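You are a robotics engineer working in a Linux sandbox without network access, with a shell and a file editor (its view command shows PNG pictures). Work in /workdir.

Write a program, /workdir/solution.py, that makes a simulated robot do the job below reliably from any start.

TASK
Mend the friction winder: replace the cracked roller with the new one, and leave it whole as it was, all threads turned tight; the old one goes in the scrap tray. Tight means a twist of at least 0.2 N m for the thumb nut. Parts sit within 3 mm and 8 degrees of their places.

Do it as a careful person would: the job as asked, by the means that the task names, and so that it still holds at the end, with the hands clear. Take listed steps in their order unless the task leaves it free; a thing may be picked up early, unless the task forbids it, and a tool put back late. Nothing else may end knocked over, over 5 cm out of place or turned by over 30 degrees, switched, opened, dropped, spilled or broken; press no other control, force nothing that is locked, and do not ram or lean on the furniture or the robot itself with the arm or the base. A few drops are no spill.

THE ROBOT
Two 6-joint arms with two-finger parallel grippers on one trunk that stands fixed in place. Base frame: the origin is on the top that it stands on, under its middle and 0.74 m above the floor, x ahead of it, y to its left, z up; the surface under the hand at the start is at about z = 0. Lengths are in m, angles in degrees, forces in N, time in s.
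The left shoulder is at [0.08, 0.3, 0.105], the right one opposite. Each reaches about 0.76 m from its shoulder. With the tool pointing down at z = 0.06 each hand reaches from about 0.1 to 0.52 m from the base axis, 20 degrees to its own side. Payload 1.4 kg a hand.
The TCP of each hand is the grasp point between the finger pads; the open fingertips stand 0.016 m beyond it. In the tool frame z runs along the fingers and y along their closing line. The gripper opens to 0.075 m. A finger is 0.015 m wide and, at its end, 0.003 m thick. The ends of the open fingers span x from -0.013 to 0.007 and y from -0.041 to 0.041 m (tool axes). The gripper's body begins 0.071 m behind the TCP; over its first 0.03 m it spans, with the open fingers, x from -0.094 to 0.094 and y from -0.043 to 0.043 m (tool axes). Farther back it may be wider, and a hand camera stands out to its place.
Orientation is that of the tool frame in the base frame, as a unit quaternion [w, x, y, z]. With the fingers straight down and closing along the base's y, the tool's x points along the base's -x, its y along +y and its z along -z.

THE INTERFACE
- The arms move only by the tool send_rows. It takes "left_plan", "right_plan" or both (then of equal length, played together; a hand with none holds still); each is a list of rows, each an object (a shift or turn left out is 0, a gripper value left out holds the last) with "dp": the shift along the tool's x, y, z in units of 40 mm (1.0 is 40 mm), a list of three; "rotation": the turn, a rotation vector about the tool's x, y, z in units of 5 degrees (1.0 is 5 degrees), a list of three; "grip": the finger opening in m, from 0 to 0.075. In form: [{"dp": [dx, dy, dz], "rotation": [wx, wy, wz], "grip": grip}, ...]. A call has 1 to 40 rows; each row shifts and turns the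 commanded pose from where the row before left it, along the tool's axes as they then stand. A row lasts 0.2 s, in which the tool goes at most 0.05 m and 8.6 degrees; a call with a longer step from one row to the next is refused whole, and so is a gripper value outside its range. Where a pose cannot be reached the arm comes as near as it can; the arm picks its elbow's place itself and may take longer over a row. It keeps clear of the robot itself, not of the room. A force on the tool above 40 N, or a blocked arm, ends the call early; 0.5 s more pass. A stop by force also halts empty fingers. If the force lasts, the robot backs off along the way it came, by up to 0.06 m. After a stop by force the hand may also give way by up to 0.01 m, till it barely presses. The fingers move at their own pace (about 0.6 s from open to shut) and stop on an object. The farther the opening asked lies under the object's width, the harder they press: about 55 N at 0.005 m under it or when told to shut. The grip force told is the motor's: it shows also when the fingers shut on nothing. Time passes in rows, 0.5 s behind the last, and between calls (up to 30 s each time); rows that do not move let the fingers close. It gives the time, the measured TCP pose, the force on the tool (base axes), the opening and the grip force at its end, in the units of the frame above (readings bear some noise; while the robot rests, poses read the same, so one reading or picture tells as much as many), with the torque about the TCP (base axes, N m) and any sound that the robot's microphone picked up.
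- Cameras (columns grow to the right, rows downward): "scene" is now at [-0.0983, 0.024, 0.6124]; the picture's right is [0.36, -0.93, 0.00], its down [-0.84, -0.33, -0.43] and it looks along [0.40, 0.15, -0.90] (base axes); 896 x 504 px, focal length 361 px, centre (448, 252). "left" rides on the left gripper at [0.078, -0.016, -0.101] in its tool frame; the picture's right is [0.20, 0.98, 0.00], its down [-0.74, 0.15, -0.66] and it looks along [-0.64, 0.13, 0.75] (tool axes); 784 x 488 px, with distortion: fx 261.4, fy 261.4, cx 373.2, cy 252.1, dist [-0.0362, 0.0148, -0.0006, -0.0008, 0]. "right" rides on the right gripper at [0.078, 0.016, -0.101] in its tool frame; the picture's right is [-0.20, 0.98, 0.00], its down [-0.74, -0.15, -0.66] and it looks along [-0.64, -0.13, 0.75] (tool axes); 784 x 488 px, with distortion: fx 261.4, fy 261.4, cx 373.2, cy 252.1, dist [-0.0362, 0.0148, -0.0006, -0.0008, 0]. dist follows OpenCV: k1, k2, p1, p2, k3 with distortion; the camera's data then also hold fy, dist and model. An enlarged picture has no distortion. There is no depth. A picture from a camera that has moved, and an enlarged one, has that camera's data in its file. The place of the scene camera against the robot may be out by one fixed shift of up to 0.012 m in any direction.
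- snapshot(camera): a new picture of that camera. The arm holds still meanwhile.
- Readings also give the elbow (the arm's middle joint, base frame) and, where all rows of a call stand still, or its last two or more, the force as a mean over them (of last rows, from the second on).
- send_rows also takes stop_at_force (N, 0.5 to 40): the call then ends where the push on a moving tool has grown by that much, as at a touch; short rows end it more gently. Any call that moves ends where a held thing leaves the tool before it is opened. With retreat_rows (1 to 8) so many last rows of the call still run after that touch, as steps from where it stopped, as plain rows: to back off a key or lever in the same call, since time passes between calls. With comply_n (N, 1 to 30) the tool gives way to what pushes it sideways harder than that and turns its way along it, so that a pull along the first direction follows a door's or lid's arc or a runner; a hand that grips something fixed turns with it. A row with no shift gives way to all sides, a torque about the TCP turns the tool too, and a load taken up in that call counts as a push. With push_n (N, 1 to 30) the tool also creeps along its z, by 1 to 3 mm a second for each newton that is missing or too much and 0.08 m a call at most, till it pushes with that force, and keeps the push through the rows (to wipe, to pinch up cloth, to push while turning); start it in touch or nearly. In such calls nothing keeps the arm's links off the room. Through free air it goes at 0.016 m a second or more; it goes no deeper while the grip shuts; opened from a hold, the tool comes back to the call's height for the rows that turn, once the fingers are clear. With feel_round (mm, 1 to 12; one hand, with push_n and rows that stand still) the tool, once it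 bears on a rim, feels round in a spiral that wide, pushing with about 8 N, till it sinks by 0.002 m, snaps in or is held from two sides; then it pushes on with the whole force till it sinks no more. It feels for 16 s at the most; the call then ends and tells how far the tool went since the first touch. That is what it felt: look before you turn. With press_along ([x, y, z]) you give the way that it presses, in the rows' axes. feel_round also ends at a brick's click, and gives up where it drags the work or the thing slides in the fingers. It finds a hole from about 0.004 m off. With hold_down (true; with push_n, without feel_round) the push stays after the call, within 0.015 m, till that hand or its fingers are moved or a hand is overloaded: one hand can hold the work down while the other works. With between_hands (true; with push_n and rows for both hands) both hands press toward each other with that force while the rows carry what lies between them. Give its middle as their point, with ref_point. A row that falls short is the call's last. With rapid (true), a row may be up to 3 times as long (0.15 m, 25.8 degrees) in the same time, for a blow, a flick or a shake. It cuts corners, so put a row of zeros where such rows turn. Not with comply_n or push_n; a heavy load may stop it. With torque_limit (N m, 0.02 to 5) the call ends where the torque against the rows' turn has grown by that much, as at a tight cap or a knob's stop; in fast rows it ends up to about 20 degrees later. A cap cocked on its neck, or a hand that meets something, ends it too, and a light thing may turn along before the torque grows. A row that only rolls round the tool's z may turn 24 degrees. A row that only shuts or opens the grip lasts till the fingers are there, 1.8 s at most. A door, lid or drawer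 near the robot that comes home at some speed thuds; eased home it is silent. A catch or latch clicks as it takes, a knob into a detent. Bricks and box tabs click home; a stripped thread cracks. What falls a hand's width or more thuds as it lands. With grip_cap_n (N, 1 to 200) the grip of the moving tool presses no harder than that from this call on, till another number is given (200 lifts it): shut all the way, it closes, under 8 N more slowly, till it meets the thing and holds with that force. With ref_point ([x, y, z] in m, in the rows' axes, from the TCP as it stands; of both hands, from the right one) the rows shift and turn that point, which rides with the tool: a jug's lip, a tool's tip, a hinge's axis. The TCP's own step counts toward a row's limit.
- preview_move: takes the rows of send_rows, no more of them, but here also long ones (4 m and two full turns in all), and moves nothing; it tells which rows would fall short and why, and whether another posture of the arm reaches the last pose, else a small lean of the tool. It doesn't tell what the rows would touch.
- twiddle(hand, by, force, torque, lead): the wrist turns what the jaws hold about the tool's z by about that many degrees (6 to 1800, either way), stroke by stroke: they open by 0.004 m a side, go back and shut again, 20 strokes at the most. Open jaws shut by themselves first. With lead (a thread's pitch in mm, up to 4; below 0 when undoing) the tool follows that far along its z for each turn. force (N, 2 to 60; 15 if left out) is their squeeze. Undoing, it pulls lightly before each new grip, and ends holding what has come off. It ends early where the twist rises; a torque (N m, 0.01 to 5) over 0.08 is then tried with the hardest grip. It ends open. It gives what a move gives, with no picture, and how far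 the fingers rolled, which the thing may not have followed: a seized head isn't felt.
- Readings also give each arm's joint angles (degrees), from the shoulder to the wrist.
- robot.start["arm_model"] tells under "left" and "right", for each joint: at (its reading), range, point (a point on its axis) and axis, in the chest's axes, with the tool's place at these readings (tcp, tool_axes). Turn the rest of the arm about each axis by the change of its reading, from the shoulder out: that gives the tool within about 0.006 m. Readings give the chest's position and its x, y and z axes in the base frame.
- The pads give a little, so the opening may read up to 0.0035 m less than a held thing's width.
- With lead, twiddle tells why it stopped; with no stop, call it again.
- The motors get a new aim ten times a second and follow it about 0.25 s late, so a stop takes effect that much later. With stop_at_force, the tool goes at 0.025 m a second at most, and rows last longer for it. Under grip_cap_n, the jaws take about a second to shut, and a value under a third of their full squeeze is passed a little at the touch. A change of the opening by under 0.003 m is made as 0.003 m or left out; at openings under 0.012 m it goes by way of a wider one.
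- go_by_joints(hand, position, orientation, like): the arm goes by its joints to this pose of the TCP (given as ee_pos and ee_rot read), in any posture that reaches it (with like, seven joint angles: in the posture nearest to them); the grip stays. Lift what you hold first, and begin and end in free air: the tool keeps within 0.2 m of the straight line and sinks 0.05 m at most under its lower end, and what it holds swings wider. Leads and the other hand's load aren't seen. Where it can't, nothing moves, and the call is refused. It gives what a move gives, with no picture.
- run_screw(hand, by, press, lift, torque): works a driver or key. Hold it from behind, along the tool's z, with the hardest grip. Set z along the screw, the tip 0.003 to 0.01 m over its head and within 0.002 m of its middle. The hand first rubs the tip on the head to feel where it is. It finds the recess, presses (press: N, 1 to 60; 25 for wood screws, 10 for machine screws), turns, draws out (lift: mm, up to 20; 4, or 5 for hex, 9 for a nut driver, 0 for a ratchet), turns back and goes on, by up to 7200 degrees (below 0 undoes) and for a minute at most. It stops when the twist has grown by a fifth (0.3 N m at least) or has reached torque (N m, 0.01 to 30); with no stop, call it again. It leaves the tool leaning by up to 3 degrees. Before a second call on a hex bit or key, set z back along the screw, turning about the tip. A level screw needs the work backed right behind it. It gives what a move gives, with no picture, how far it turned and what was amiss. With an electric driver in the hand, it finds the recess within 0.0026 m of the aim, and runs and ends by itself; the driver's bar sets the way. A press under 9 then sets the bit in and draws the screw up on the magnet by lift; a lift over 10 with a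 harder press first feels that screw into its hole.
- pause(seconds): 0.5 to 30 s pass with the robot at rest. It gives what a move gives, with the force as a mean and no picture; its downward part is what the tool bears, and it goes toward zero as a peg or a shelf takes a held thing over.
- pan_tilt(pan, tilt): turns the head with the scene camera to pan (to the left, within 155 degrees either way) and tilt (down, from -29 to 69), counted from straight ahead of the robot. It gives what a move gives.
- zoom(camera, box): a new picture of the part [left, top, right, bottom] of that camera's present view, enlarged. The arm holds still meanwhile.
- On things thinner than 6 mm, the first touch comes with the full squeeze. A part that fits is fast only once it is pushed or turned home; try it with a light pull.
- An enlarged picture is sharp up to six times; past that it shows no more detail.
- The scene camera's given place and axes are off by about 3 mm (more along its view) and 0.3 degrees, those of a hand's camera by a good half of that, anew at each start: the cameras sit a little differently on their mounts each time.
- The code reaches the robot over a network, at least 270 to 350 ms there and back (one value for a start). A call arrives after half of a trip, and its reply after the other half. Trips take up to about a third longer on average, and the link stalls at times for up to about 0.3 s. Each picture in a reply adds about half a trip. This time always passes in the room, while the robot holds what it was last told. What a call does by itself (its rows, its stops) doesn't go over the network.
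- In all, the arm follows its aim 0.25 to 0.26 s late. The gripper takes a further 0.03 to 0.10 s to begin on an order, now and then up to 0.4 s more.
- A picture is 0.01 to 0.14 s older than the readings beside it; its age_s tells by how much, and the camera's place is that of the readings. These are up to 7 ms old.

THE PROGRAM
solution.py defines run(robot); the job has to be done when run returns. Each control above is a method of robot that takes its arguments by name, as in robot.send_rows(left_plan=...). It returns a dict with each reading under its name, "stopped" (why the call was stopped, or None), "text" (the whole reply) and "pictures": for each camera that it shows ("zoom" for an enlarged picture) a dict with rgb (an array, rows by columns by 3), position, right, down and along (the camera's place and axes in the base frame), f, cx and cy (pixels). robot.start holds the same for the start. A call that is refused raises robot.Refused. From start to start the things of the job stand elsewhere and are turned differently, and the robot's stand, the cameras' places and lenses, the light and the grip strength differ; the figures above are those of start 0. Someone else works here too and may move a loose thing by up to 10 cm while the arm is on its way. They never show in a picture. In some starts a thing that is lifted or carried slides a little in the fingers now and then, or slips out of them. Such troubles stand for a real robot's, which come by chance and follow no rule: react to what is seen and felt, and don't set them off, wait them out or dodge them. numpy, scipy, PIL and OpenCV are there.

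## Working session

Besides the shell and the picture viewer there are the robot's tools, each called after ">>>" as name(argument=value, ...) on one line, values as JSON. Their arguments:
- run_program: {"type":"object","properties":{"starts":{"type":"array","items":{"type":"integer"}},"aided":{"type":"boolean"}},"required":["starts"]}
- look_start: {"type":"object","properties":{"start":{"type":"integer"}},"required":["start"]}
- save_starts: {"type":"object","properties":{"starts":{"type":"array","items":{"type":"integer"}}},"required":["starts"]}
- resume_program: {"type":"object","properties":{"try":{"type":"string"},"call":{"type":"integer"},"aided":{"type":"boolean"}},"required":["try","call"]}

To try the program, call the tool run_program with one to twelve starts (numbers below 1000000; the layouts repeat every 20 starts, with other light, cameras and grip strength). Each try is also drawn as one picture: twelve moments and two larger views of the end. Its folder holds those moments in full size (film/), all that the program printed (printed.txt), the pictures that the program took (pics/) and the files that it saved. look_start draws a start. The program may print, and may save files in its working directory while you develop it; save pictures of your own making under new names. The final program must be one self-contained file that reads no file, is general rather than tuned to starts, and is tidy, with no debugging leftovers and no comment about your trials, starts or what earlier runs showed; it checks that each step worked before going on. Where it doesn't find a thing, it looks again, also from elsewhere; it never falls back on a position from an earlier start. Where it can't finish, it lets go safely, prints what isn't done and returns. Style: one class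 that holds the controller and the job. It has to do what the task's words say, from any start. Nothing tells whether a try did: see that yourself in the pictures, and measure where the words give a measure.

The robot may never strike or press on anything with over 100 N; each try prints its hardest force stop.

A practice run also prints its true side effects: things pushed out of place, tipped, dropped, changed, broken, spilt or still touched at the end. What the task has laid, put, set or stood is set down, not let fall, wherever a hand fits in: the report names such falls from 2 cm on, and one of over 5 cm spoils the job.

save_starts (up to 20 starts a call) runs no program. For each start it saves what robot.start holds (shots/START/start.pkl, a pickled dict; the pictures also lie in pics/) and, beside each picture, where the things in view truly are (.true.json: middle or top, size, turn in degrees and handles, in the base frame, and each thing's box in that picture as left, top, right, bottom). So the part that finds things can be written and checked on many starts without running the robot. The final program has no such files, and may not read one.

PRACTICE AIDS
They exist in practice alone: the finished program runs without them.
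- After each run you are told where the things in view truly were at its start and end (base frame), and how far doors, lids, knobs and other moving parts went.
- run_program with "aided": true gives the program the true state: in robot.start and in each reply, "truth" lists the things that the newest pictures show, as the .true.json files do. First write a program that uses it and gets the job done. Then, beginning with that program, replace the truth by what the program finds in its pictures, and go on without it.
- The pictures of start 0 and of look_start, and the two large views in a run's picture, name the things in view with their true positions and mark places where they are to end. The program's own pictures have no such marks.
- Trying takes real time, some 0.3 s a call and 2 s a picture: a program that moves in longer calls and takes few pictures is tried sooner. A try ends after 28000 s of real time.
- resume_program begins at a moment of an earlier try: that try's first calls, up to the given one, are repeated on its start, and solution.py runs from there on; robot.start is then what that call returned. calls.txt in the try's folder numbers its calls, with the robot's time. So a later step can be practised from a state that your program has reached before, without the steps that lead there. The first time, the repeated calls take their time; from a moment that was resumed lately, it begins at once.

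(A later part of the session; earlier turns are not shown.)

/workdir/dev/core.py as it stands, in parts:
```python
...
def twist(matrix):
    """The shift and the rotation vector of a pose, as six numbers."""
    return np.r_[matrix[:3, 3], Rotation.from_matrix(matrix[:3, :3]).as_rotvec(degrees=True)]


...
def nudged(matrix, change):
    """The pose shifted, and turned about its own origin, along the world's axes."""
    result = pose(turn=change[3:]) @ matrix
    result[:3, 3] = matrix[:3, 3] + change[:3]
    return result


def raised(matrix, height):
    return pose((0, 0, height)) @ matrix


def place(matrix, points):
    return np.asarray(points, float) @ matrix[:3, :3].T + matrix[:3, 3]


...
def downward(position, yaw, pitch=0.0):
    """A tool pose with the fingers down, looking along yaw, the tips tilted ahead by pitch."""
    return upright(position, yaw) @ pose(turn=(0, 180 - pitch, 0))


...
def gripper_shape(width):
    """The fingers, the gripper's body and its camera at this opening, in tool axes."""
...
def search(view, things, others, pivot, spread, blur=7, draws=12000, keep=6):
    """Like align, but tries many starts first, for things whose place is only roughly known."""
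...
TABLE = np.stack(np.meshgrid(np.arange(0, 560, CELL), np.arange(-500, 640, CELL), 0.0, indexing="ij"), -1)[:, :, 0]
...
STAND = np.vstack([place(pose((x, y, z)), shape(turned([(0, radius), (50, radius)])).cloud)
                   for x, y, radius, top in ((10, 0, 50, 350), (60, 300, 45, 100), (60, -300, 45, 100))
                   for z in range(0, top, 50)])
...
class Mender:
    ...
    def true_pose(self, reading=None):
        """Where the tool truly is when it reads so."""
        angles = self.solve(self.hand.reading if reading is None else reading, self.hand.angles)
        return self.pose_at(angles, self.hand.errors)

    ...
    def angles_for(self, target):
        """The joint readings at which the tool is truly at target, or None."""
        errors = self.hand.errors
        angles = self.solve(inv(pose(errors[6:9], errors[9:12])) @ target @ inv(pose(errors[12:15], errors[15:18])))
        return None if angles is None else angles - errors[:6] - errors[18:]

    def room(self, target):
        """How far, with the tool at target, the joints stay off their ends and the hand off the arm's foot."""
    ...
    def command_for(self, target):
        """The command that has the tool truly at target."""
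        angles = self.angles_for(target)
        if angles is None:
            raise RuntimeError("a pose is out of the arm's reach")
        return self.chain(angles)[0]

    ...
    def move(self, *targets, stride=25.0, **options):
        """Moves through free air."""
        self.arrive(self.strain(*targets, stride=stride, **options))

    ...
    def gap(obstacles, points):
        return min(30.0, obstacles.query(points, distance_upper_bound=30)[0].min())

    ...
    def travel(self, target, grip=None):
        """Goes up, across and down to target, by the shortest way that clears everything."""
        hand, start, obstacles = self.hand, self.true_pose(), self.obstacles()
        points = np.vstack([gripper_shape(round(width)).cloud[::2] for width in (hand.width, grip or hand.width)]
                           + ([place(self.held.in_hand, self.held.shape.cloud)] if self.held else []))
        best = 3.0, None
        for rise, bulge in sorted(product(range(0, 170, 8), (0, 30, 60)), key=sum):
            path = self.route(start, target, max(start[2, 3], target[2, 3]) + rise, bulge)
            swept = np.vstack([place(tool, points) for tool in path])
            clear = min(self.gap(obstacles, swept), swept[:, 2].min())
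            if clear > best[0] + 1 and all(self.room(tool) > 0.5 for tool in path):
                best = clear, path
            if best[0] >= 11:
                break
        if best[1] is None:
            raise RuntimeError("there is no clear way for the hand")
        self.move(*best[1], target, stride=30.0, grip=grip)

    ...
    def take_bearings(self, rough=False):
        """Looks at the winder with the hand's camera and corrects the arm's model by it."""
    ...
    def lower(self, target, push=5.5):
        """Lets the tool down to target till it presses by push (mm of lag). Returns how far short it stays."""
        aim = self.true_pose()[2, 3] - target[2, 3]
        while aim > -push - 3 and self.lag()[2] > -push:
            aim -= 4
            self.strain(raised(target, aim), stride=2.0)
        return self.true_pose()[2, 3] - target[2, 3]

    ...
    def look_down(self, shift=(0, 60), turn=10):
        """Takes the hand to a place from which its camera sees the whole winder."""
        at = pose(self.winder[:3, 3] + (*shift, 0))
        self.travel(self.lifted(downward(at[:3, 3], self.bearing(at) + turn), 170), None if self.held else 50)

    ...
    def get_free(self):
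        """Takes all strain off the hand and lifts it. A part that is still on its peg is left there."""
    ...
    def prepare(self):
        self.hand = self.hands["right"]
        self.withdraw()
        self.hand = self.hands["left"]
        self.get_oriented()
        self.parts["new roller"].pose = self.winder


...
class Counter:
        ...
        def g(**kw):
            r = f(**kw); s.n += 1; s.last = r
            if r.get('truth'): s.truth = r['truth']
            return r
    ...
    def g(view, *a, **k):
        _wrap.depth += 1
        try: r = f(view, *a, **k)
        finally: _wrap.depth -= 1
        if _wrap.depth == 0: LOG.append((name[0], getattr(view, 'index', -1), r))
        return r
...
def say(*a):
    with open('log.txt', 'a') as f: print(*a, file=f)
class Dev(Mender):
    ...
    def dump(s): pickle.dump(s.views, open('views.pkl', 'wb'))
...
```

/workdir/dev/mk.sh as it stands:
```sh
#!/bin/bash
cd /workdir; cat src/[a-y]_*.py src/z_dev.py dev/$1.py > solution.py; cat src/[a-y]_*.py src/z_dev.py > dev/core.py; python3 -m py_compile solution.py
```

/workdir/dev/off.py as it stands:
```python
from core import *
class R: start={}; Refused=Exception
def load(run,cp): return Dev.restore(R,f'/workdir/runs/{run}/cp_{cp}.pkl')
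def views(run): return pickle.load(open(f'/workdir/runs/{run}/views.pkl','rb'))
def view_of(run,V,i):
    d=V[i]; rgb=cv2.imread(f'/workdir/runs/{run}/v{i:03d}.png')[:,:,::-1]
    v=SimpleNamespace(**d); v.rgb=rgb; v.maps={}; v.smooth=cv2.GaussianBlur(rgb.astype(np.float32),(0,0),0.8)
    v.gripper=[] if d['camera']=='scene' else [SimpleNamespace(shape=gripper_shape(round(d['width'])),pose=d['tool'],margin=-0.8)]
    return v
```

```bash
cd /workdir; sed -n 698,712p runs/027_start0/log.txt | cut -c1-200| grep -v take_bear; grep -B2 "something lies" runs/027_start0/log.txt | cut -c1-200; echo; grep -h -E " l(4[0-9]|5[0-9])\.[0-9] lag" runs/02[5-7]*/log.txt | awk '{print}' | python3 -c "
import sys,re
R=[]
for l in sys.stdin:
    m=re.search(r'\[\s*(\S+)\s+(\S+)\s+(\S+?)\s*\] y(\S+) l(\S+) lag \[(.*?)\] Fz (\S+) Tz (\S+)',l)
    if m and float(m[3])<34: print(l.strip()[:130])
" | head -70
```

```text
      . 577 t1266 n1 [ -48.2 -178.4   17.7] y-75.7 l40.0 lag [-0.4  1.3 -0.4  0.3 -0.1 -0. ] Fz 1 Tz 0.00 w39.7 ['stops so far: 1']
      . 578 t1267 n1 [ -48.5 -178.6   17.8] y-75.7 l40.0 lag [-0.1  1.5 -0.5  0.2  0.2 -0.1] Fz 1 Tz -0.04 w39.7 ['stops so far: 1']
      . 579 t1268 n2 [ -48.9 -178.4   17.7] y-75.7 l39.9 lag [ 0.4 -0.2  0.1 -0.  -0.2 -0. ] Fz 1 Tz 0.01 w24.6 ['stops so far: 1']
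      . 580 t1270 n2 [ -52.7 -169.8   22.1] y-75.6 l37.7 lag [ 3.9 -8.6 10.7 -2.1 -0.9 -0.1] Fz -3 Tz -0.05 w24.6 ['stops so far: 1']
 check_grasp  a v153 0.45 n108 [-0.5 -0.3  1.6  0.   1.3 -0. ] s v153 0.48 n107 [-1.2 -0.2  2.5 -0.1  1.   0.1] est [ -51.7 -176.1   12.3] lean 176.0 err [0.3 0.  1.3] true tilt 178
      . 582 t1278 n26 [  79.  -153.4   42.6] y44.3 l44.4 lag [-1.5  1.8 -5.6  0.1  1.   0.5] Fz -0 Tz -0.04 w24.6 ['stops so far: 1']
 check_grasp  a v154 0.50 n108 [-0.5  0.   0.7  0.1  0.2 -0.1] s v154 0.52 n107 [-0.9  0.2  1.2  0.1 -0.  -0.1] est [  73.6 -158.9   33.2] lean 93.9 err [1.4 1.4 3.2] true tilt 96
 set_down cone-end nut
      . 584 t1280 n2 [  77.8 -151.7   30.3] y44.8 l44.5 lag [-0.1  0.2  0.6  0.   0.3  0. ] Fz -0 Tz -0.05 w24.6 ['stops so far: 1']
  lower
      . 585 t1281 n3 [  77.8 -151.4   28.1] y44.8 l44.6 lag [-0.1 -0.1 -1.8 -0.   0.2 -0.1] Fz 0 Tz 0.03 w24.6 ['stops so far: 1']
      . 586 t1283 n2 [  78.  -151.4   27.9] y44.9 l44.6 lag [-0.3 -0.2 -5.6 -0.1  0.1 -0.2] Fz 3 Tz -0.03 w24.6 ['stops so far: 1']
      . 587 t1284 n2 [  77.7 -151.6   28.4] y44.8 l44.7 lag [ 0.3  0.2 -0.5 -0.  -0.1  0.2] Fz 1 Tz -0.10 w24.6 ['stops so far: 1']
      . 588 t1285 n2 [  77.7 -151.8   28.4] y44.9 l44.7 lag [ 0.3  0.4 -0.5 -0.1 -0.1  0.1] Fz 1 Tz -0.03 w39.7 ['stops so far: 1']
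      . 589 t1287 n4 [  76.5 -150.7   48. ] y44.9 l44.9 lag [ 1.4 -1.2  5.6 -0.6 -0.9 -0. ] Fz -1 Tz -0.04 w39.7 ['stops so far: 1']
      . 615 t1346 n3 [  80.6 -164.1   28.6] y44.7 l45.7 lag [ 0.   1.1 -3.7  0.5  0.  -0. ] Fz 9 Tz 0.49 w24.3 ['stops so far: 1']
      . 616 t1347 n2 [  80.7 -164.1   28.4] y44.7 l45.7 lag [-0.1  1.1 -7.5  0.4  0.   0.1] Fz 10 Tz 0.36 w24.3 ['stops so far: 1']
MISHAP something lies where the cone-end nut was to go
--
      . 629 t1376 n3 [ 130.5 -113.9   28.6] y-135.3 l45.2 lag [-0.   0.5 -3.8  0.2  0.2  0. ] Fz 10 Tz -0.36 w24.3 ['stops so far: 1']
      . 630 t1377 n2 [ 130.5 -113.9   28.5] y-135.3 l45.2 lag [-0.1  0.5 -7.7  0.2  0.2  0. ] Fz 11 Tz -0.41 w24.3 ['stops so far: 1']
MISHAP something lies where the cone-end nut was to go
--
   lower
      . 644 t1407 n3 [  67.1 -234.3   30.1] y44.7 l45.5 lag [-0.8  1.2 -4.6  0.4  0.3 -0.1] Fz 9 Tz 0.07 w24.3 ['stops so far: 1']
MISHAP something lies where the cone-end nut was to go
--
   lower
      . 658 t1436 n3 [ 150.6 -190.9   30. ] y60.0 l45.8 lag [-1.1  0.3 -4.2  0.6 -0.2 -0.4] Fz 7 Tz 0.09 w24.3 ['stops so far: 1']
MISHAP something lies where the cone-end nut was to go
RESULT FAILED on cone-end nut something lies where the cone-end nut was to go

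. 160 t352 n2 [ 54.3 178.4  32.9] y73.7 l45.1 lag [-2.6 -1.  -1.2 -0.3  0.3 -0. ] Fz 1 Tz -0.01 w52.4 ['stops so far: 1']
. 161 t354 n2 [ 54.1 178.   31. ] y73.6 l45.1 lag [-2.4 -0.6 -3.3 -0.1  0.4  0. ] Fz 2 Tz -0.02 w52.4 ['stops so far: 1']
. 162 t355 n2 [ 54.2 177.9  30.8] y73.5 l45.2 lag [-2.6 -0.5 -7.1 -0.1  0.4  0.2] Fz 3 Tz -0.02 w52.4 ['stops so far: 1']
. 163 t356 n2 [ 54.7 177.8  31. ] y73.5 l45.4 lag [-0.5  0.1 -0.2  0.2 -0.1 -0.1] Fz 0 Tz -0.01 w52.4 ['stops so far: 1']
. 164 t358 n2 [ 54.9 177.8  30.9] y73.5 l45.6 lag [-0.7  0.1 -0.2  0.4  0.1 -0.1] Fz 0 Tz -0.01 w68.3 ['stops so far: 1']
. 371 t833 n2 [ 17.5 170.4  27.7] y0.1 l44.4 lag [-0.5  0.5 -1.7  0.3  0.3 -0.3] Fz 3 Tz 0.06 w24.3 ['stops so far: 1']
. 372 t834 n1 [ 16.7 169.6  24.4] y-0.5 l44.1 lag [ 0.3  1.3 -0.4  0.2  0.   0.3] Fz 0 Tz 0.00 w24.3 ['stops so far: 1']
. 373 t836 n3 [ 17.5 170.7  20. ] y-0.6 l44.3 lag [-0.4  0.3  0.4  0.1  0.1  0.4] Fz 3 Tz 0.04 w24.3 ['stops so far: 1']
. 374 t837 n2 [ 19.7 171.1  17.3] y-0.4 l44.9 lag [-2.7 -0.2 -0.9 -0.   0.8  0.2] Fz 2 Tz 0.01 w24.3 ['stops so far: 1']
. 375 t838 n2 [ 22.3 170.7  17.2] y-0.6 l45.5 lag [-5.3  0.2 -4.7 -0.1  1.4  0.4] Fz 3 Tz -0.11 w24.3 ['stops so far: 1']
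. 376 t839 n2 [ 25.3 170.4  17.7] y-0.6 l46.0 lag [-3.   0.2 -0.6 -0.1  0.5 -0. ] Fz 0 Tz -0.09 w24.3 ['stops so far: 1']
. 377 t841 n2 [ 25.4 170.5  17.8] y-0.7 l46.0 lag [-3.1  0.1 -0.6 -0.1  0.5  0.1] Fz 1 Tz 0.02 w39.4 ['stops so far: 1']
. 409 t930 n4 [ 58.3 258.2  30.7] y-101.0 l47.2 lag [ 0.7 -1.  -5.6 -0.1 -0.  -0.2] Fz 9 Tz -0.44 w39.4 ['stops so far: 1']
. 575 t1263 n1 [ -48.3 -178.7   17.8] y-75.8 l40.1 lag [-0.3  1.6 -0.5  0.3  0.1 -0. ] Fz 2 Tz -0.07 w39.7 ['stops so far: 1']
. 576 t1264 n1 [ -47.2 -178.2   18. ] y-75.6 l40.1 lag [-1.4  1.1 -0.7  0.4  0.  -0.1] Fz 1 Tz -0.02 w39.7 ['stops so far: 1']
. 577 t1266 n1 [ -48.2 -178.4   17.7] y-75.7 l40.0 lag [-0.4  1.3 -0.4  0.3 -0.1 -0. ] Fz 1 Tz 0.00 w39.7 ['stops so far: 1']
. 578 t1267 n1 [ -48.5 -178.6   17.8] y-75.7 l40.0 lag [-0.1  1.5 -0.5  0.2  0.2 -0.1] Fz 1 Tz -0.04 w39.7 ['stops so far: 1']
. 584 t1280 n2 [  77.8 -151.7   30.3] y44.8 l44.5 lag [-0.1  0.2  0.6  0.   0.3  0. ] Fz -0 Tz -0.05 w24.6 ['stops so far: 1']
. 585 t1281 n3 [  77.8 -151.4   28.1] y44.8 l44.6 lag [-0.1 -0.1 -1.8 -0.   0.2 -0.1] Fz 0 Tz 0.03 w24.6 ['stops so far: 1']
. 586 t1283 n2 [  78.  -151.4   27.9] y44.9 l44.6 lag [-0.3 -0.2 -5.6 -0.1  0.1 -0.2] Fz 3 Tz -0.03 w24.6 ['stops so far: 1']
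. 587 t1284 n2 [  77.7 -151.6   28.4] y44.8 l44.7 lag [ 0.3  0.2 -0.5 -0.  -0.1  0.2] Fz 1 Tz -0.10 w24.6 ['stops so far: 1']
. 588 t1285 n2 [  77.7 -151.8   28.4] y44.9 l44.7 lag [ 0.3  0.4 -0.5 -0.1 -0.1  0.1] Fz 1 Tz -0.03 w39.7 ['stops so far: 1']
. 601 t1325 n1 [  60.3 -155.3   19.3] y43.0 l40.0 lag [-0.7 -0.4  1.9 -0.3 -0.1 -0.1] Fz 0 Tz 0.00 w39.7 ['stops so far: 1']
. 604 t1329 n2 [  58.8 -154.    30.9] y42.9 l40.0 lag [ 0.3 -0.9  3.3 -0.1 -0.  -0. ] Fz -1 Tz 0.02 w24.3 ['stops so far: 1']
. 609 t1338 n2 [  80.3 -162.9   29.2] y44.8 l45.2 lag [ 0.3 -0.1 -2.2 -0.2  0.1 -0.1] Fz 2 Tz 0.09 w24.3 ['stops so far: 1']
. 610 t1340 n2 [  80.7 -162.4   29.8] y44.8 l45.7 lag [-0.1 -0.6 -4.8  0.3 -0.1 -0. ] Fz 2 Tz 0.19 w24.3 ['stops so far: 1']
. 611 t1341 n2 [  80.3 -163.    29.6] y44.5 l45.9 lag [ 0.3 -0.  -4.6  0.4 -0.2  0.2] Fz 5 Tz 0.27 w24.3 ['stops so far: 1']
. 612 t1342 n2 [  80.4 -163.9   29.3] y44.7 l45.7 lag [ 0.2  0.9 -4.3  0.2 -0.2  0. ] Fz 6 Tz 0.24 w24.3 ['stops so far: 1']
. 613 t1344 n2 [  80.8 -163.7   28.9] y44.7 l45.7 lag [-0.2  0.7 -3.9  0.2 -0.2  0. ] Fz 8 Tz 0.34 w24.3 ['stops so far: 1']
. 614 t1344 n1 [  81.7 -163.9   28.9] y45.2 l45.7 lag [-1.2  1.  -3.9  0.5  0.1 -0.5] Fz 10 Tz -0.10 w24.3 ['stops so far: 1']
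. 615 t1346 n3 [  80.6 -164.1   28.6] y44.7 l45.7 lag [ 0.   1.1 -3.7  0.5  0.  -0. ] Fz 9 Tz 0.49 w24.3 ['stops so far: 1']
. 616 t1347 n2 [  80.7 -164.1   28.4] y44.7 l45.7 lag [-0.1  1.1 -7.5  0.4  0.   0.1] Fz 10 Tz 0.36 w24.3 ['stops so far: 1']
. 624 t1369 n2 [ 130.1 -112.4   30. ] y-135.6 l45.3 lag [ 0.4 -1.  -2.3 -0.1  0.   0.3] Fz 1 Tz -0.05 w24.3 ['stops so far: 1']
. 625 t1370 n2 [ 129.9 -113.    29.9] y-135.4 l45.3 lag [ 0.6 -0.4 -4.2 -0.4 -0.2  0.1] Fz 1 Tz -0.09 w24.3 ['stops so far: 1']
. 626 t1372 n2 [ 130.7 -114.1   29.7] y-135.3 l45.3 lag [-0.2  0.7 -4.  -0.1 -0.  -0. ] Fz 5 Tz -0.21 w24.3 ['stops so far: 1']
. 627 t1373 n2 [ 130.7 -113.9   29.4] y-135.3 l45.3 lag [-0.2  0.5 -3.7 -0.1  0.1  0. ] Fz 6 Tz -0.20 w24.3 ['stops so far: 1']
. 628 t1374 n1 [ 130.6 -114.    28.8] y-135.3 l45.3 lag [-0.1  0.6 -3.1 -0.1  0.1  0. ] Fz 9 Tz -0.37 w24.3 ['stops so far: 1']
. 629 t1376 n3 [ 130.5 -113.9   28.6] y-135.3 l45.2 lag [-0.   0.5 -3.8  0.2  0.2  0. ] Fz 10 Tz -0.36 w24.3 ['stops so far: 1']
. 630 t1377 n2 [ 130.5 -113.9   28.5] y-135.3 l45.2 lag [-0.1  0.5 -7.7  0.2  0.2  0. ] Fz 11 Tz -0.41 w24.3 ['stops so far: 1']
. 638 t1399 n2 [  67.5 -233.9   29.9] y45.0 l45.1 lag [-1.2  0.8 -2.4 -0.   0.4 -0.4] Fz 2 Tz -0.03 w24.3 ['stops so far: 1']
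. 639 t1400 n2 [  67.4 -233.2   29.8] y44.8 l45.3 lag [-1.1  0.1 -4.2 -0.1  0.1 -0.2] Fz 2 Tz 0.04 w24.3 ['stops so far: 1']
. 640 t1402 n2 [  67.3 -234.    29.9] y44.9 l45.2 lag [-1.   0.9 -4.4  0.2  0.4 -0.2] Fz 7 Tz -0.08 w24.3 ['stops so far: 1']
. 641 t1403 n2 [  66.8 -233.5   30.3] y44.9 l45.6 lag [-0.5  0.4 -4.8  0.6  0.3 -0.3] Fz 5 Tz -0.15 w24.3 ['stops so far: 1']
. 642 t1404 n2 [  66.9 -233.8   29.8] y44.6 l45.7 lag [-0.5  0.7 -4.2  0.1 -0.3  0.1] Fz 7 Tz -0.01 w24.3 ['stops so far: 1']
. 643 t1406 n2 [  66.6 -233.8   29.6] y44.7 l45.5 lag [-0.3  0.7 -4.1  0.6  0.5 -0. ] Fz 8 Tz -0.10 w24.3 ['stops so far: 1']
. 644 t1407 n3 [  67.1 -234.3   30.1] y44.7 l45.5 lag [-0.8  1.2 -4.6  0.4  0.3 -0.1] Fz 9 Tz 0.07 w24.3 ['stops so far: 1']
. 652 t1429 n2 [ 150.2 -190.2   30.1] y59.7 l44.8 lag [-0.8 -0.5 -2.3 -0.1  0.4 -0.1] Fz -0 Tz 0.05 w24.3 ['stops so far: 1']
. 653 t1431 n2 [ 150.  -190.9   29.6] y60.0 l45.0 lag [-0.6  0.3 -3.8 -0.1  0.2 -0.4] Fz 1 Tz 0.01 w24.3 ['stops so far: 1']
. 654 t1432 n1 [ 150.2 -190.6   29.5] y59.9 l45.1 lag [-0.7  0.  -3.6 -0.   0.  -0.2] Fz 4 Tz 0.07 w24.3 ['stops so far: 1']
. 655 t1433 n1 [ 149.7 -190.7   29.6] y59.4 l45.0 lag [-0.2  0.  -3.7 -0.2 -0.1  0.3] Fz 5 Tz 0.29 w24.3 ['stops so far: 1']
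. 656 t1434 n1 [ 149.7 -190.7   29.3] y59.5 l45.1 lag [-0.2  0.  -3.4 -0.1 -0.1  0.2] Fz 6 Tz -0.05 w24.3 ['stops so far: 1']
. 657 t1435 n1 [ 150.3 -190.8   29.8] y59.9 l45.3 lag [-0.9  0.2 -4.   0.5  0.6 -0.3] Fz 7 Tz -0.09 w24.3 ['stops so far: 1']
. 658 t1436 n3 [ 150.6 -190.9   30. ] y60.0 l45.8 lag [-1.1  0.3 -4.2  0.6 -0.2 -0.4] Fz 7 Tz 0.09 w24.3 ['stops so far: 1']
. 249 t614 n2 [ -9.8 163.8  33.6] y89.4 l44.9 lag [-1.4  0.5 -3.   0.   0.2 -0.1] Fz 7 Tz -0.09 w24.2
. 250 t615 n2 [ -9.9 164.5  33.8] y89.5 l45.4 lag [-1.3 -0.1 -5.1  0.5  0.  -0.2] Fz 7 Tz -0.02 w24.2
. 251 t616 n2 [-10.  164.5  33.5] y89.4 l45.2 lag [-1.2 -0.1 -4.8  0.3  0.1 -0.2] Fz 12 Tz -0.03 w24.2
. 252 t618 n2 [-10.1 163.9  32.9] y89.3 l45.2 lag [-1.2  0.5 -4.2  0.4  0.1 -0.1] Fz 13 Tz -0.14 w24.2
. 253 t619 n2 [ -9.9 164.8  32.3] y89.3 l45.2 lag [-1.3 -0.4 -3.6  0.3  0.3 -0.1] Fz 17 Tz -0.04 w24.2
. 254 t620 n1 [-10.3 164.2  31.3] y89.1 l44.9 lag [-1.   0.2 -2.7  0.   0.5  0.1] Fz 21 Tz -0.23 w24.2
. 255 t622 n3 [-11.2 164.4  30.6] y89.4 l45.1 lag [ 0.  -0.1 -3.3  0.2  0.4 -0.1] Fz 24 Tz -0.07 w24.2
. 256 t623 n3 [-11.2 164.4  30.4] y89.5 l45.2 lag [-0.  -0.1 -7.2  0.3  0.4 -0.3] Fz 25 Tz -0.11 w24.2
. 263 t643 n2 [ 72.5 164.3  30. ] y133.9 l44.7 lag [-0.3 -0.9  0.9 -0.1 -0.2 -0.2] Fz 1 Tz -0.03 w24.2
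. 264 t644 n3 [ 72.9 163.   28.1] y133.7 l44.9 lag [-0.7  0.4 -2.2 -0.1  0.  -0. ] Fz 4 Tz 0.06 w24.2
. 265 t646 n3 [ 73.1 163.4  27.6] y134.0 l45.1 lag [-0.8  0.1 -5.9  0.1  0.1 -0.3] Fz 14 Tz 0.08 w24.2
. 266 t647 n2 [ 73.9 163.6  29. ] y134.5 l45.4 lag [-0.8 -0.2 -1.5  0.3  0.2 -0.5] Fz 2 Tz 0.06 w24.2
. 267 t648 n2 [ 74.4 162.4  29.4] y134.2 l45.5 lag [-1.3  1.1 -1.9  0.2  0.4 -0.1] Fz 3 Tz 0.02 w39.4
. 323 t770 n2 [ 91.9 205.   19.5] y8.0 l40.0 lag [-1.4  0.2  0.   0.1  0.4 -0.1] Fz 3 Tz 0.04 w24.5
. 329 t783 n2 [ 74.  163.2  31.2] y133.8 l45.3 lag [-1.7  0.3 -0.8 -0.1  0.2  0. ] Fz 0 Tz -0.04 w24.5
. 330 t784 n1 [ 73.6 164.   29.9] y134.0 l45.5 lag [-1.3 -0.5 -1.4  0.1  0.3 -0.1] Fz -1 Tz -0.02 w24.5
. 331 t786 n3 [ 73.5 164.1  29.6] y134.1 l45.5 lag [-1.2 -0.6 -3.8  0.2  0.2 -0.2] Fz 10 Tz 0.08 w24.5
```

View /workdir/runs/027_start0/film.png

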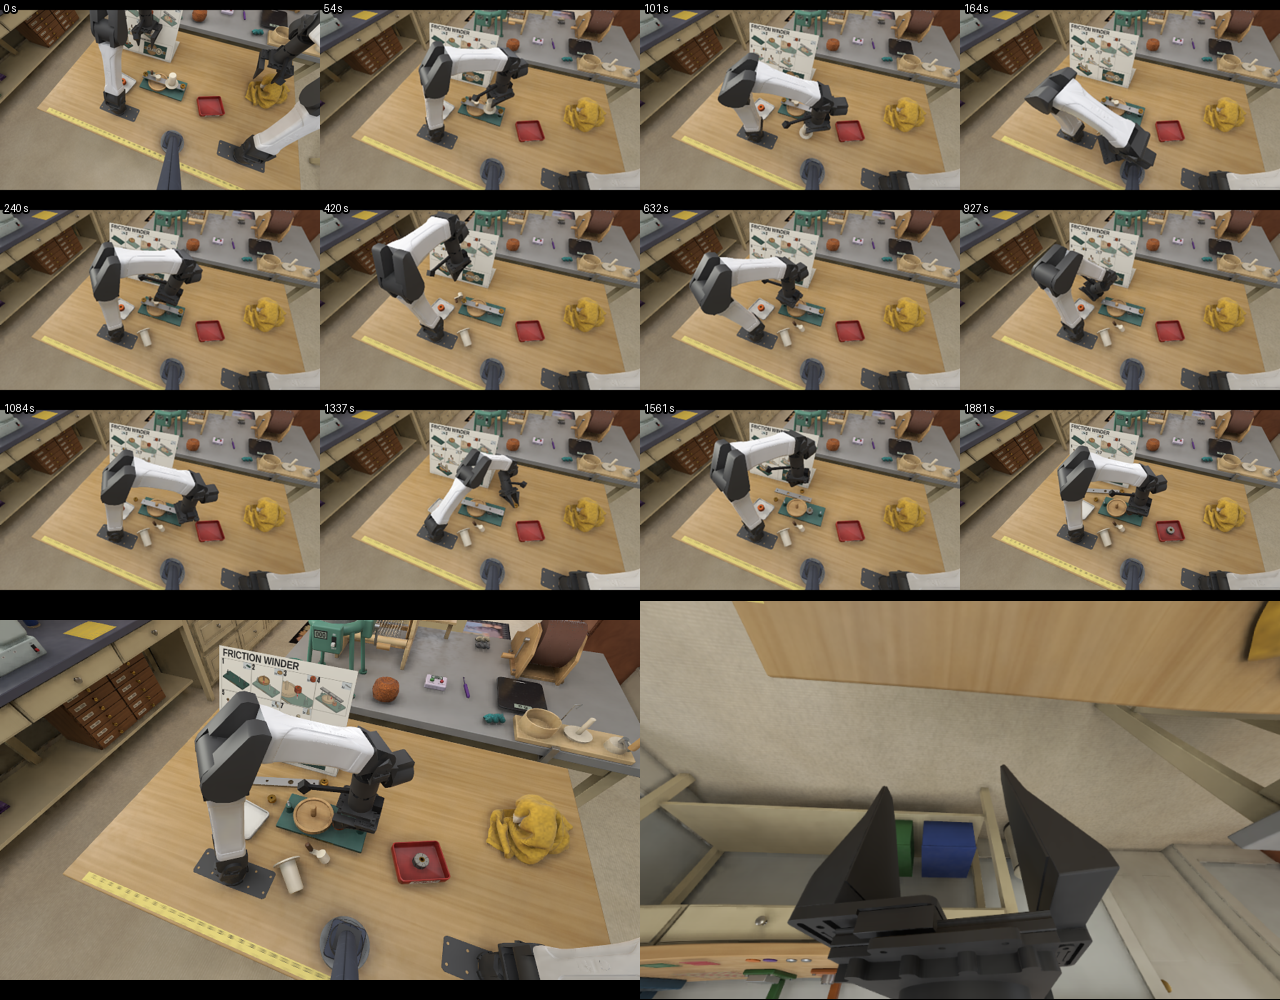

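```bash
cd /workdir; cat > dev/w1.py <<'E'
def run(robot):
    m=Dev(robot)
    try: body(m,robot)
    except Exception: say(traceback.format_exc()); print(traceback.format_exc()[-300:])
    finally: m.dump()
def body(m,robot):
    m.prepare(); h=m.hand
    ok=(m.bare>70)&(np.abs(norm(TABLE[...,:2]-h.points[0,:2],axis=2)-400)<15)&(TABLE[...,1]<100)&(TABLE[...,0]>300)
    if not ok.any(): ok=(m.bare>50)&(np.abs(norm(TABLE[...,:2]-h.points[0,:2],axis=2)-400)<25)&(TABLE[...,1]<100)&(TABLE[...,0]>300)
    p=TABLE[ok][m.bare[ok].argmax()]; say('AT',p,m.bare[ok].max())
    obstacles=m.obstacles()
    for w,pitch,roll in [(24,0,0),(24,-25,0),(24,-32,0),(24,-38,0),(24,-45,0),(24,-52,0),(24,-60,0),(70,-45,0),(70,-35,0),(24,45,0),(24,55,0),(24,62,0),(24,0,35),(24,-30,25),(70,-30,25),(70,30,25),(24,35,-25),(24,35,25)]:
        c=[]
        for yaw in range(0,360,10):
            t=downward((*p[:2],25),yaw,pitch); t=nudged(t,np.r_[0,0,0,roll*np.cos(np.radians(yaw)),roll*np.sin(np.radians(yaw)),0])
            c.append((min(m.room(t),m.room(raised(t,70)),m.gap(obstacles,place(t,gripper_shape(w).cloud))/2),t))
        r,t=max(c,key=first)
        if r<4: say('skip',w,pitch,roll,r); continue
        low=25-place(t,gripper_shape(w).corners)[:,2].min()
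        try:
            m.travel(raised(t,low+25),w); seen=m.take_bearings(); m.move(raised(t,low))
            m.lower(raised(t,-25),4.5); q=m.true_pose(); print('w',w,'pitch',pitch,'roll',roll,'seen',seen,'z %.1f'%q[2,3],'model low %.1f'%place(q,gripper_shape(w).corners)[:,2].min(),q[2,:3].round(3).tolist())
            m.move(raised(q,50))
        except RuntimeError as e: print(w,pitch,roll,e); m.get_free()
    m.look_down()
    out=[]; g=np.random.default_rng(1)
    while len(out)<900:
        r=g.uniform(110,340); b=g.uniform(-92,-40) if len(out)%3 else g.uniform(-40,60)
        if len(out)%3!=1: r=g.uniform(100,230)
        z=g.uniform(15,150); rel=g.uniform(-130,130); pitch=g.uniform(-40,47); yaw=b+rel; roll=g.normal()*10
        t=downward((60+r*np.cos(np.radians(b)),300+r*np.sin(np.radians(b)),z),yaw,pitch); t=nudged(t,np.r_[0,0,0,roll*np.cos(np.radians(yaw)),roll*np.sin(np.radians(yaw)),0])
        if m.room(t)<0.5: continue
        st=twist(inv(h.command)@m.command_for(t))
        rep=robot.preview_move(left_plan=[{"dp":(st[:3]/40).tolist(),"rotation":(st[3:]/5).tolist()}])
        out.append((m.command_for(t),m.angles_for(t),(r,b,z,rel,pitch,roll,m.room(t),m.gap(cKDTree(STAND),place(t,gripper_shape(50).cloud))),rep['text']))
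    pickle.dump(out,open('prev.pkl','wb'))
E
dev/mk.sh w1
```

```text
(no output)
```

>>> run_program(starts=[0])

```text
start 0: the program ran to its end; ended at 618 s after 1090 calls; force stops 0; side effects: none; picture: runs/028_start0/film.png
truly, at the start (base frame, m): drive wheel middle [0.27, 0.17, 0.04], turned -90.0 degrees; new roller middle [0.205, 0.355, 0.015], turned -102.0 degrees; bridge bar middle [0.27, 0.14, 0.044], turned -90.0 degrees; thumb nut middle [0.27, 0.242, 0.056], turned -90.0 degrees; thumb nut middle [0.27, 0.038, 0.056], turned -90.0 degrees; winder crank middle [0.27, 0.184, 0.077], turned -90.0 degrees; yarn cone middle [0.27, 0.096, 0.086], turned -90.0 degrees; winder scrap top [0.236, -0.122, 0.004], turned -67.0 degrees; yellow t-shirt middle [0.428, -0.386, 0.032], its own corners (two of the hem, then the upper outer ends) [[0.349, -0.39, 0.001], [0.421, -0.382, 0.001], [0.477, -0.484, 0.001], [0.373, -0.309, 0.001]], the middle of its top edge [0.512, -0.408, 0.005], 20% lying open; leaflet middle [0.53, 0.368, 0.133], turned -90.0 degrees; winder base middle [0.27, 0.14, 0.032], turned -90.0 degrees; spares tray middle [0.205, 0.355, 0.006], turned -102.0 degrees; scrap tray middle [0.236, -0.122, 0.014], turned -67.0 degrees
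truly, at the end (base frame, m): drive wheel middle [0.27, 0.17, 0.04], turned -90.0 degrees; new roller middle [0.205, 0.355, 0.015], turned -102.0 degrees; bridge bar middle [0.27, 0.14, 0.044], turned -90.0 degrees; thumb nut middle [0.27, 0.242, 0.056], turned -90.0 degrees; thumb nut middle [0.27, 0.038, 0.056], turned -90.0 degrees; winder crank middle [0.27, 0.184, 0.077], turned -90.0 degrees; yarn cone middle [0.27, 0.097, 0.086], turned -90.0 degrees; winder scrap top [0.236, -0.122, 0.004], turned -67.0 degrees; winder base middle [0.27, 0.14, 0.032], turned -90.0 degrees; spares tray middle [0.205, 0.355, 0.006], turned -102.0 degrees; leaflet middle [0.53, 0.368, 0.133], turned -90.0 degrees; scrap tray middle [0.236, -0.122, 0.014], turned -67.0 degrees; yellow t-shirt middle [0.428, -0.386, 0.032], its own corners (two of the hem, then the upper outer ends) [[0.349, -0.39, 0.001], [0.421, -0.382, 0.001], [0.477, -0.484, 0.001], [0.373, -0.309, 0.001]], the middle of its top edge [0.512, -0.408, 0.005], 20% lying open
w 24 pitch 0 roll 0 seen True z 15.8 model low -0.2 [0.001, -0.0, -1.0]
w 24 pitch -25 roll 0 seen True z 17.4 model low 0.5 [0.43, 0.005, -0.903]
w 24 pitch -32 roll 0 seen True z 16.9 model low 0.4 [0.534, 0.004, -0.845]
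w 24 pitch -38 roll 0 seen True z 16.9 model low 1.0 [0.62, -0.001, -0.785]
w 70 pitch -35 roll 0 seen True z 16.8 model low 0.4 [0.574, -0.005, -0.819]
w 24 pitch 45 roll 0 seen True z 16.5 model low 0.3 [-0.709, -0.003, -0.705]
w 24 pitch 55 roll 0 seen True z 21.2 model low -1.0 [-0.819, 0.002, -0.574]
w 24 pitch 62 roll 0 seen True z 39.5 model low 0.0 [-0.883, 0.0, -0.469]
w 24 pitch 0 roll 35 seen False z 20.7 model low -1.0 [0.002, 0.574, -0.819]
w 24 pitch -30 roll 25 seen True z 20.0 model low -1.4 [0.465, 0.433, -0.772]
w 70 pitch -30 roll 25 seen True z 29.6 model low -1.5 [0.457, 0.424, -0.782]
w 70 pitch 30 roll 25 seen False z 31.7 model low -0.0 [-0.458, 0.422, -0.782]
w 24 pitch 35 roll -25 seen False z 23.6 model low 1.7 [-0.525, -0.434, -0.732]
w 24 pitch 35 roll 25 seen False z 21.4 model low -0.4 [-0.519, 0.427, -0.74]
```

```bash
cd /workdir; cat > dev/o5.py <<'E'
import sys,re,collections; sys.path.insert(0,'dev')
from off import *
D=pickle.load(open('runs/028_start0/prev.pkl','rb'))
C=collections.Counter(re.sub(r'-?\d+(\.\d+)?','#',d[3])[:230] for d in D)
for k,v in C.most_common(): print(v,repr(k))
bad=[d for d in D if 'short' in d[3]]
for d in sorted(bad,key=lambda d:d[2][1])[::4]: print(np.round(d[2]),d[1].round(0),re.search(r'\(row 1: (.*?degrees)',d[3])[1][-75:], 'NO' if 'no clear' in d[3] else '')
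E
python3 dev/o5.py
```

```text
842 'every row is in reach'
37 "left hand would fall short: row # (row #: the arm would meet the robot's body; short by # m and # degrees; no clear posture reaches the last pose from here; it does with the tool turned by [#, #, #] degrees about the base axes)"
11 'left hand would fall short: row # (row #: joint # at its end (# is at the shoulder); short by # m and # degrees; another posture of the arm reaches the last pose)'
4 "left hand would fall short: row # (row #: the arm would meet the robot's body; short by # m and # degrees; no clear posture reaches the last pose from here)"
4 "left hand would fall short: row # (row #: the arm would meet the robot's body; short by # m and # degrees; another posture of the arm reaches the last pose)"
1 'left hand would fall short: row # (row #: joint # at its end (# is at the shoulder); short by # m and # degrees; no clear posture reaches the last pose from here; it does with the tool turned by [#, #, #] degrees about the base ax'
1 'left hand would fall short: row # (row #: joint # at its end (# is at the shoulder); short by # m and # degrees; no clear posture reaches the last pose from here)'
[210. -92.  41.  83.  38.  -1.  14.   1.] [109.  -9. 133.  60. 130. 104.] the arm would meet the robot's body; short by 0.011 m and 2.0 degrees NO
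[ 171.  -90.   28. -109.   18.    0.    3.   29.] [  84.  -16.  139.   63.   76. -115.] oint 6 at its end (1 is at the shoulder); short by 0.124 m and 87.0 degrees 
[134. -88. 106. -31. -26.   3.   3.   1.] [103.  -1. 118.  85. 104. -12.] the arm would meet the robot's body; short by 0.01 m and 5.0 degrees NO
[324. -87. 119. -89. -39.  -3.   5.   0.] [109.  25.  90.  83. 128. -61.] int 4 at its end (1 is at the shoulder); short by 0.185 m and 100.0 degrees NO
[157. -87.  15. -18. -30.   9.  21.   2.] [ 98.  18. 122.  67. 105.   0.] the arm would meet the robot's body; short by 0.028 m and 10.0 degrees NO
[217. -85. 128.  78. -35.  -8.   5.  27.] [ 54.   7. 110.  83.  63.  41.] oint 4 at its end (1 is at the shoulder); short by 0.154 m and 26.0 degrees 
[203. -83.  30. -39. -25.   3.  20.   1.] [ 97.  17. 115.  68. 106. -21.] the arm would meet the robot's body; short by 0.027 m and 12.0 degrees NO
[ 153.  -81.   30. -123.  -26.  -10.    9.   30.] [123. -17. 150.  58. 118. -79.] the arm would meet the robot's body; short by 0.096 m and 72.0 degrees NO
[228. -80.  47.  99.  21.   5.  14.   1.] [ 83.  -1. 122.  66. 112. 104.] the arm would meet the robot's body; short by 0.018 m and 3.0 degrees NO
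[296. -79.  27. -64.  12.   9.  49.   1.] [ 82.   1. 125.  39.  87. -59.] the arm would meet the robot's body; short by 0.005 m and 2.0 degrees NO
[ 172.  -75.  117. -100.  -30.   -8.    6.   10.] [109.  -9. 124.  82. 118. -62.] the arm would meet the robot's body; short by 0.018 m and 16.0 degrees NO
[150. -68.  22. -79. -34. -10.  22.   5.] [ 99.  11. 132.  66. 112. -44.] the arm would meet the robot's body; short by 0.018 m and 12.0 degrees NO
[201. -51. 102. -16.  39.  15.   8.  13.] [ 57. -46. 144.  39.  98. -14.] the arm would meet the robot's body; short by 0.004 m and 2.0 degrees NO
[187.  41. 121. -74. -31.  -5.   1.  30.] [-13.   7. 111.  87. 112. -42.] oint 4 at its end (1 is at the shoulder); short by 0.179 m and 29.0 degrees 
[192.  57. 147. 115.   0. -18.   6.  30.] [-60. -35. 126.  72. 100. 112.] int 4 at its end (1 is at the shoulder); short by 0.222 m and 132.0 degrees 
```

```bash
cd /workdir; cat > dev/o5.py <<'E'
import sys,re,collections; sys.path.insert(0,'dev')
from off import *
D=pickle.load(open('runs/028_start0/prev.pkl','rb'))
bad=[d for d in D if 'body' in d[3] and 'no clear' in d[3]]
for d in bad:
    if d[2][7]>3: print(np.round(d[2]),d[1].round(0),re.search(r'short by (.*?degrees)',d[3])[1], place(d[0],(-44,0,-190)).round())
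m=load('027_start3','fail_cone'); print(m.hand.limits, m.hand.points, place(inv(m.hand.tool),m.hand.points))
for run in ('027_start3','027_start0','027_start7'):
    m=load(run,'fail_cone'); t=m.true_pose(); print(run,m.hand.angles,m.room(t),t[:3,3],place(t,(-44,0,-190)),m.gap(cKDTree(STAND),place(t,gripper_shape(50).cloud)))
E
python3 dev/o5.py
```

```text
[128. -73.  24.  61.  44.   9.   6.  18.] [109. -22. 150.  64. 136. 100.] 0.014 m and 3.0 degrees [ -1. 173. 192.]
[ 193.  -60.   26. -115.  -37.  -10.   33.   13.] [ 99.   2. 142.  53. 127. -73.] 0.017 m and 16.0 degrees [ 14. 100. 153.]
[150. -68.  22. -79. -34. -10.  22.   5.] [ 99.  11. 132.  66. 112. -44.] 0.018 m and 12.0 degrees [ 15.  63. 157.]
[210.  53.  43. -21.  46.  16.  12.   5.] [-46. -52. 163.  20.  94. -19.] 0.149 m and 29.0 degrees [130. 370. 200.]
[120. -80.  30.  57. -30.  -6.  16.  30.] [ 48.   4. 136.  65.  76.  21.] 0.012 m and 2.0 degrees [212. 140. 175.]
[210. -33.  35.   2.  41.  15.  17.   9.] [ 50. -37. 158.  20. 116.   8.] 0.007 m and 2.0 degrees [139. 190. 202.]
[201. -51. 102. -16.  39.  15.   8.  13.] [ 57. -46. 144.  39.  98. -14.] 0.004 m and 2.0 degrees [120. 201. 274.]
[ 172.  -75.  117. -100.  -30.   -8.    6.   10.] [109.  -9. 124.  82. 118. -62.] 0.018 m and 16.0 degrees [-18. 104. 263.]
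[122. -79.  28.  61.  38.   9.   3.  14.] [109. -26. 149.  65. 131.  93.] 0.016 m and 3.0 degrees [  1. 177. 204.]
[ 174.  -89.   35. -118.  -34.    7.   21.   30.] [133. -20. 154.  48. 128. -68.] 0.107 m and 76.0 degrees [-49. 205. 170.]
[125. -80.  44. -84. -38.   9.   2.  30.] [127.  -3. 143.  65. 122. -25.] 0.024 m and 16.0 degrees [-63. 159. 171.]
[217. -79.  33.  12.  42.  -6.  15.  10.] [ 77. -42. 160.  18.  94.  13.] 0.014 m and 4.0 degrees [ 87. 180. 205.]
[134. -89.  54. -62.   1.  -4.  15.  17.] [ 97. -23. 138.  65.  90. -52.] 0.018 m and 10.0 degrees [ 39. 136. 248.]
[112. -80.  71. -52. -34.  11.  10.  12.] [112.  -1. 132.  76. 114.  -9.] 0.025 m and 14.0 degrees [-31. 104. 206.]
[142. -80.  32. -76.  39.  -2.   6.  30.] [  50.  -18.  144.   68.   56. -109.] 0.003 m and 2.0 degrees [172. 187. 209.]
[ 153.  -81.   30. -123.  -26.  -10.    9.   30.] [123. -17. 150.  58. 118. -79.] 0.096 m and 72.0 degrees [-32. 177. 183.]
[[-148.  -88.    2.  -88.    2. -118.]
 [ 173.  118.  175.   88.  178.  118.]] [[ 59.9 300.   64.1]
 [ 79.9 299.8 105. ]
 [194.5 299.  342.9]
 [446.6 297.  351. ]
 [483.4 296.8 275.7]
 [442.6 296.9 241.8]] [[ 332.03    4.08   60.41]
 [ 313.52    3.7    18.82]
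 [ 207.59    1.86 -223.06]
 [ -44.06   -0.4  -240.25]
 [ -83.55   -0.33 -166.32]
 [ -44.     -0.06 -130.97]]
027_start3 [131.3  -4.7 141.   69.8 128.8 -14.4] 7.635998980536385 [ 65.45 143.81  67.94] [-93.89 158.41 179.45] 20.45041085678449
027_start0 [116.8  -7.9 122.3  82.9 116.3 -13.5] 5.030198009536122 [ 67.88 155.28 120.78] [-52.42 110.55 267.62] 1.370758023289356
027_start7 [ 98.3  -2.5 124.2  85.7 103.2 -52.1] 2.3150320947791982 [118.32 191.64 103.  ] [ 28.73  80.32 235.73] 26.18556555421469
```

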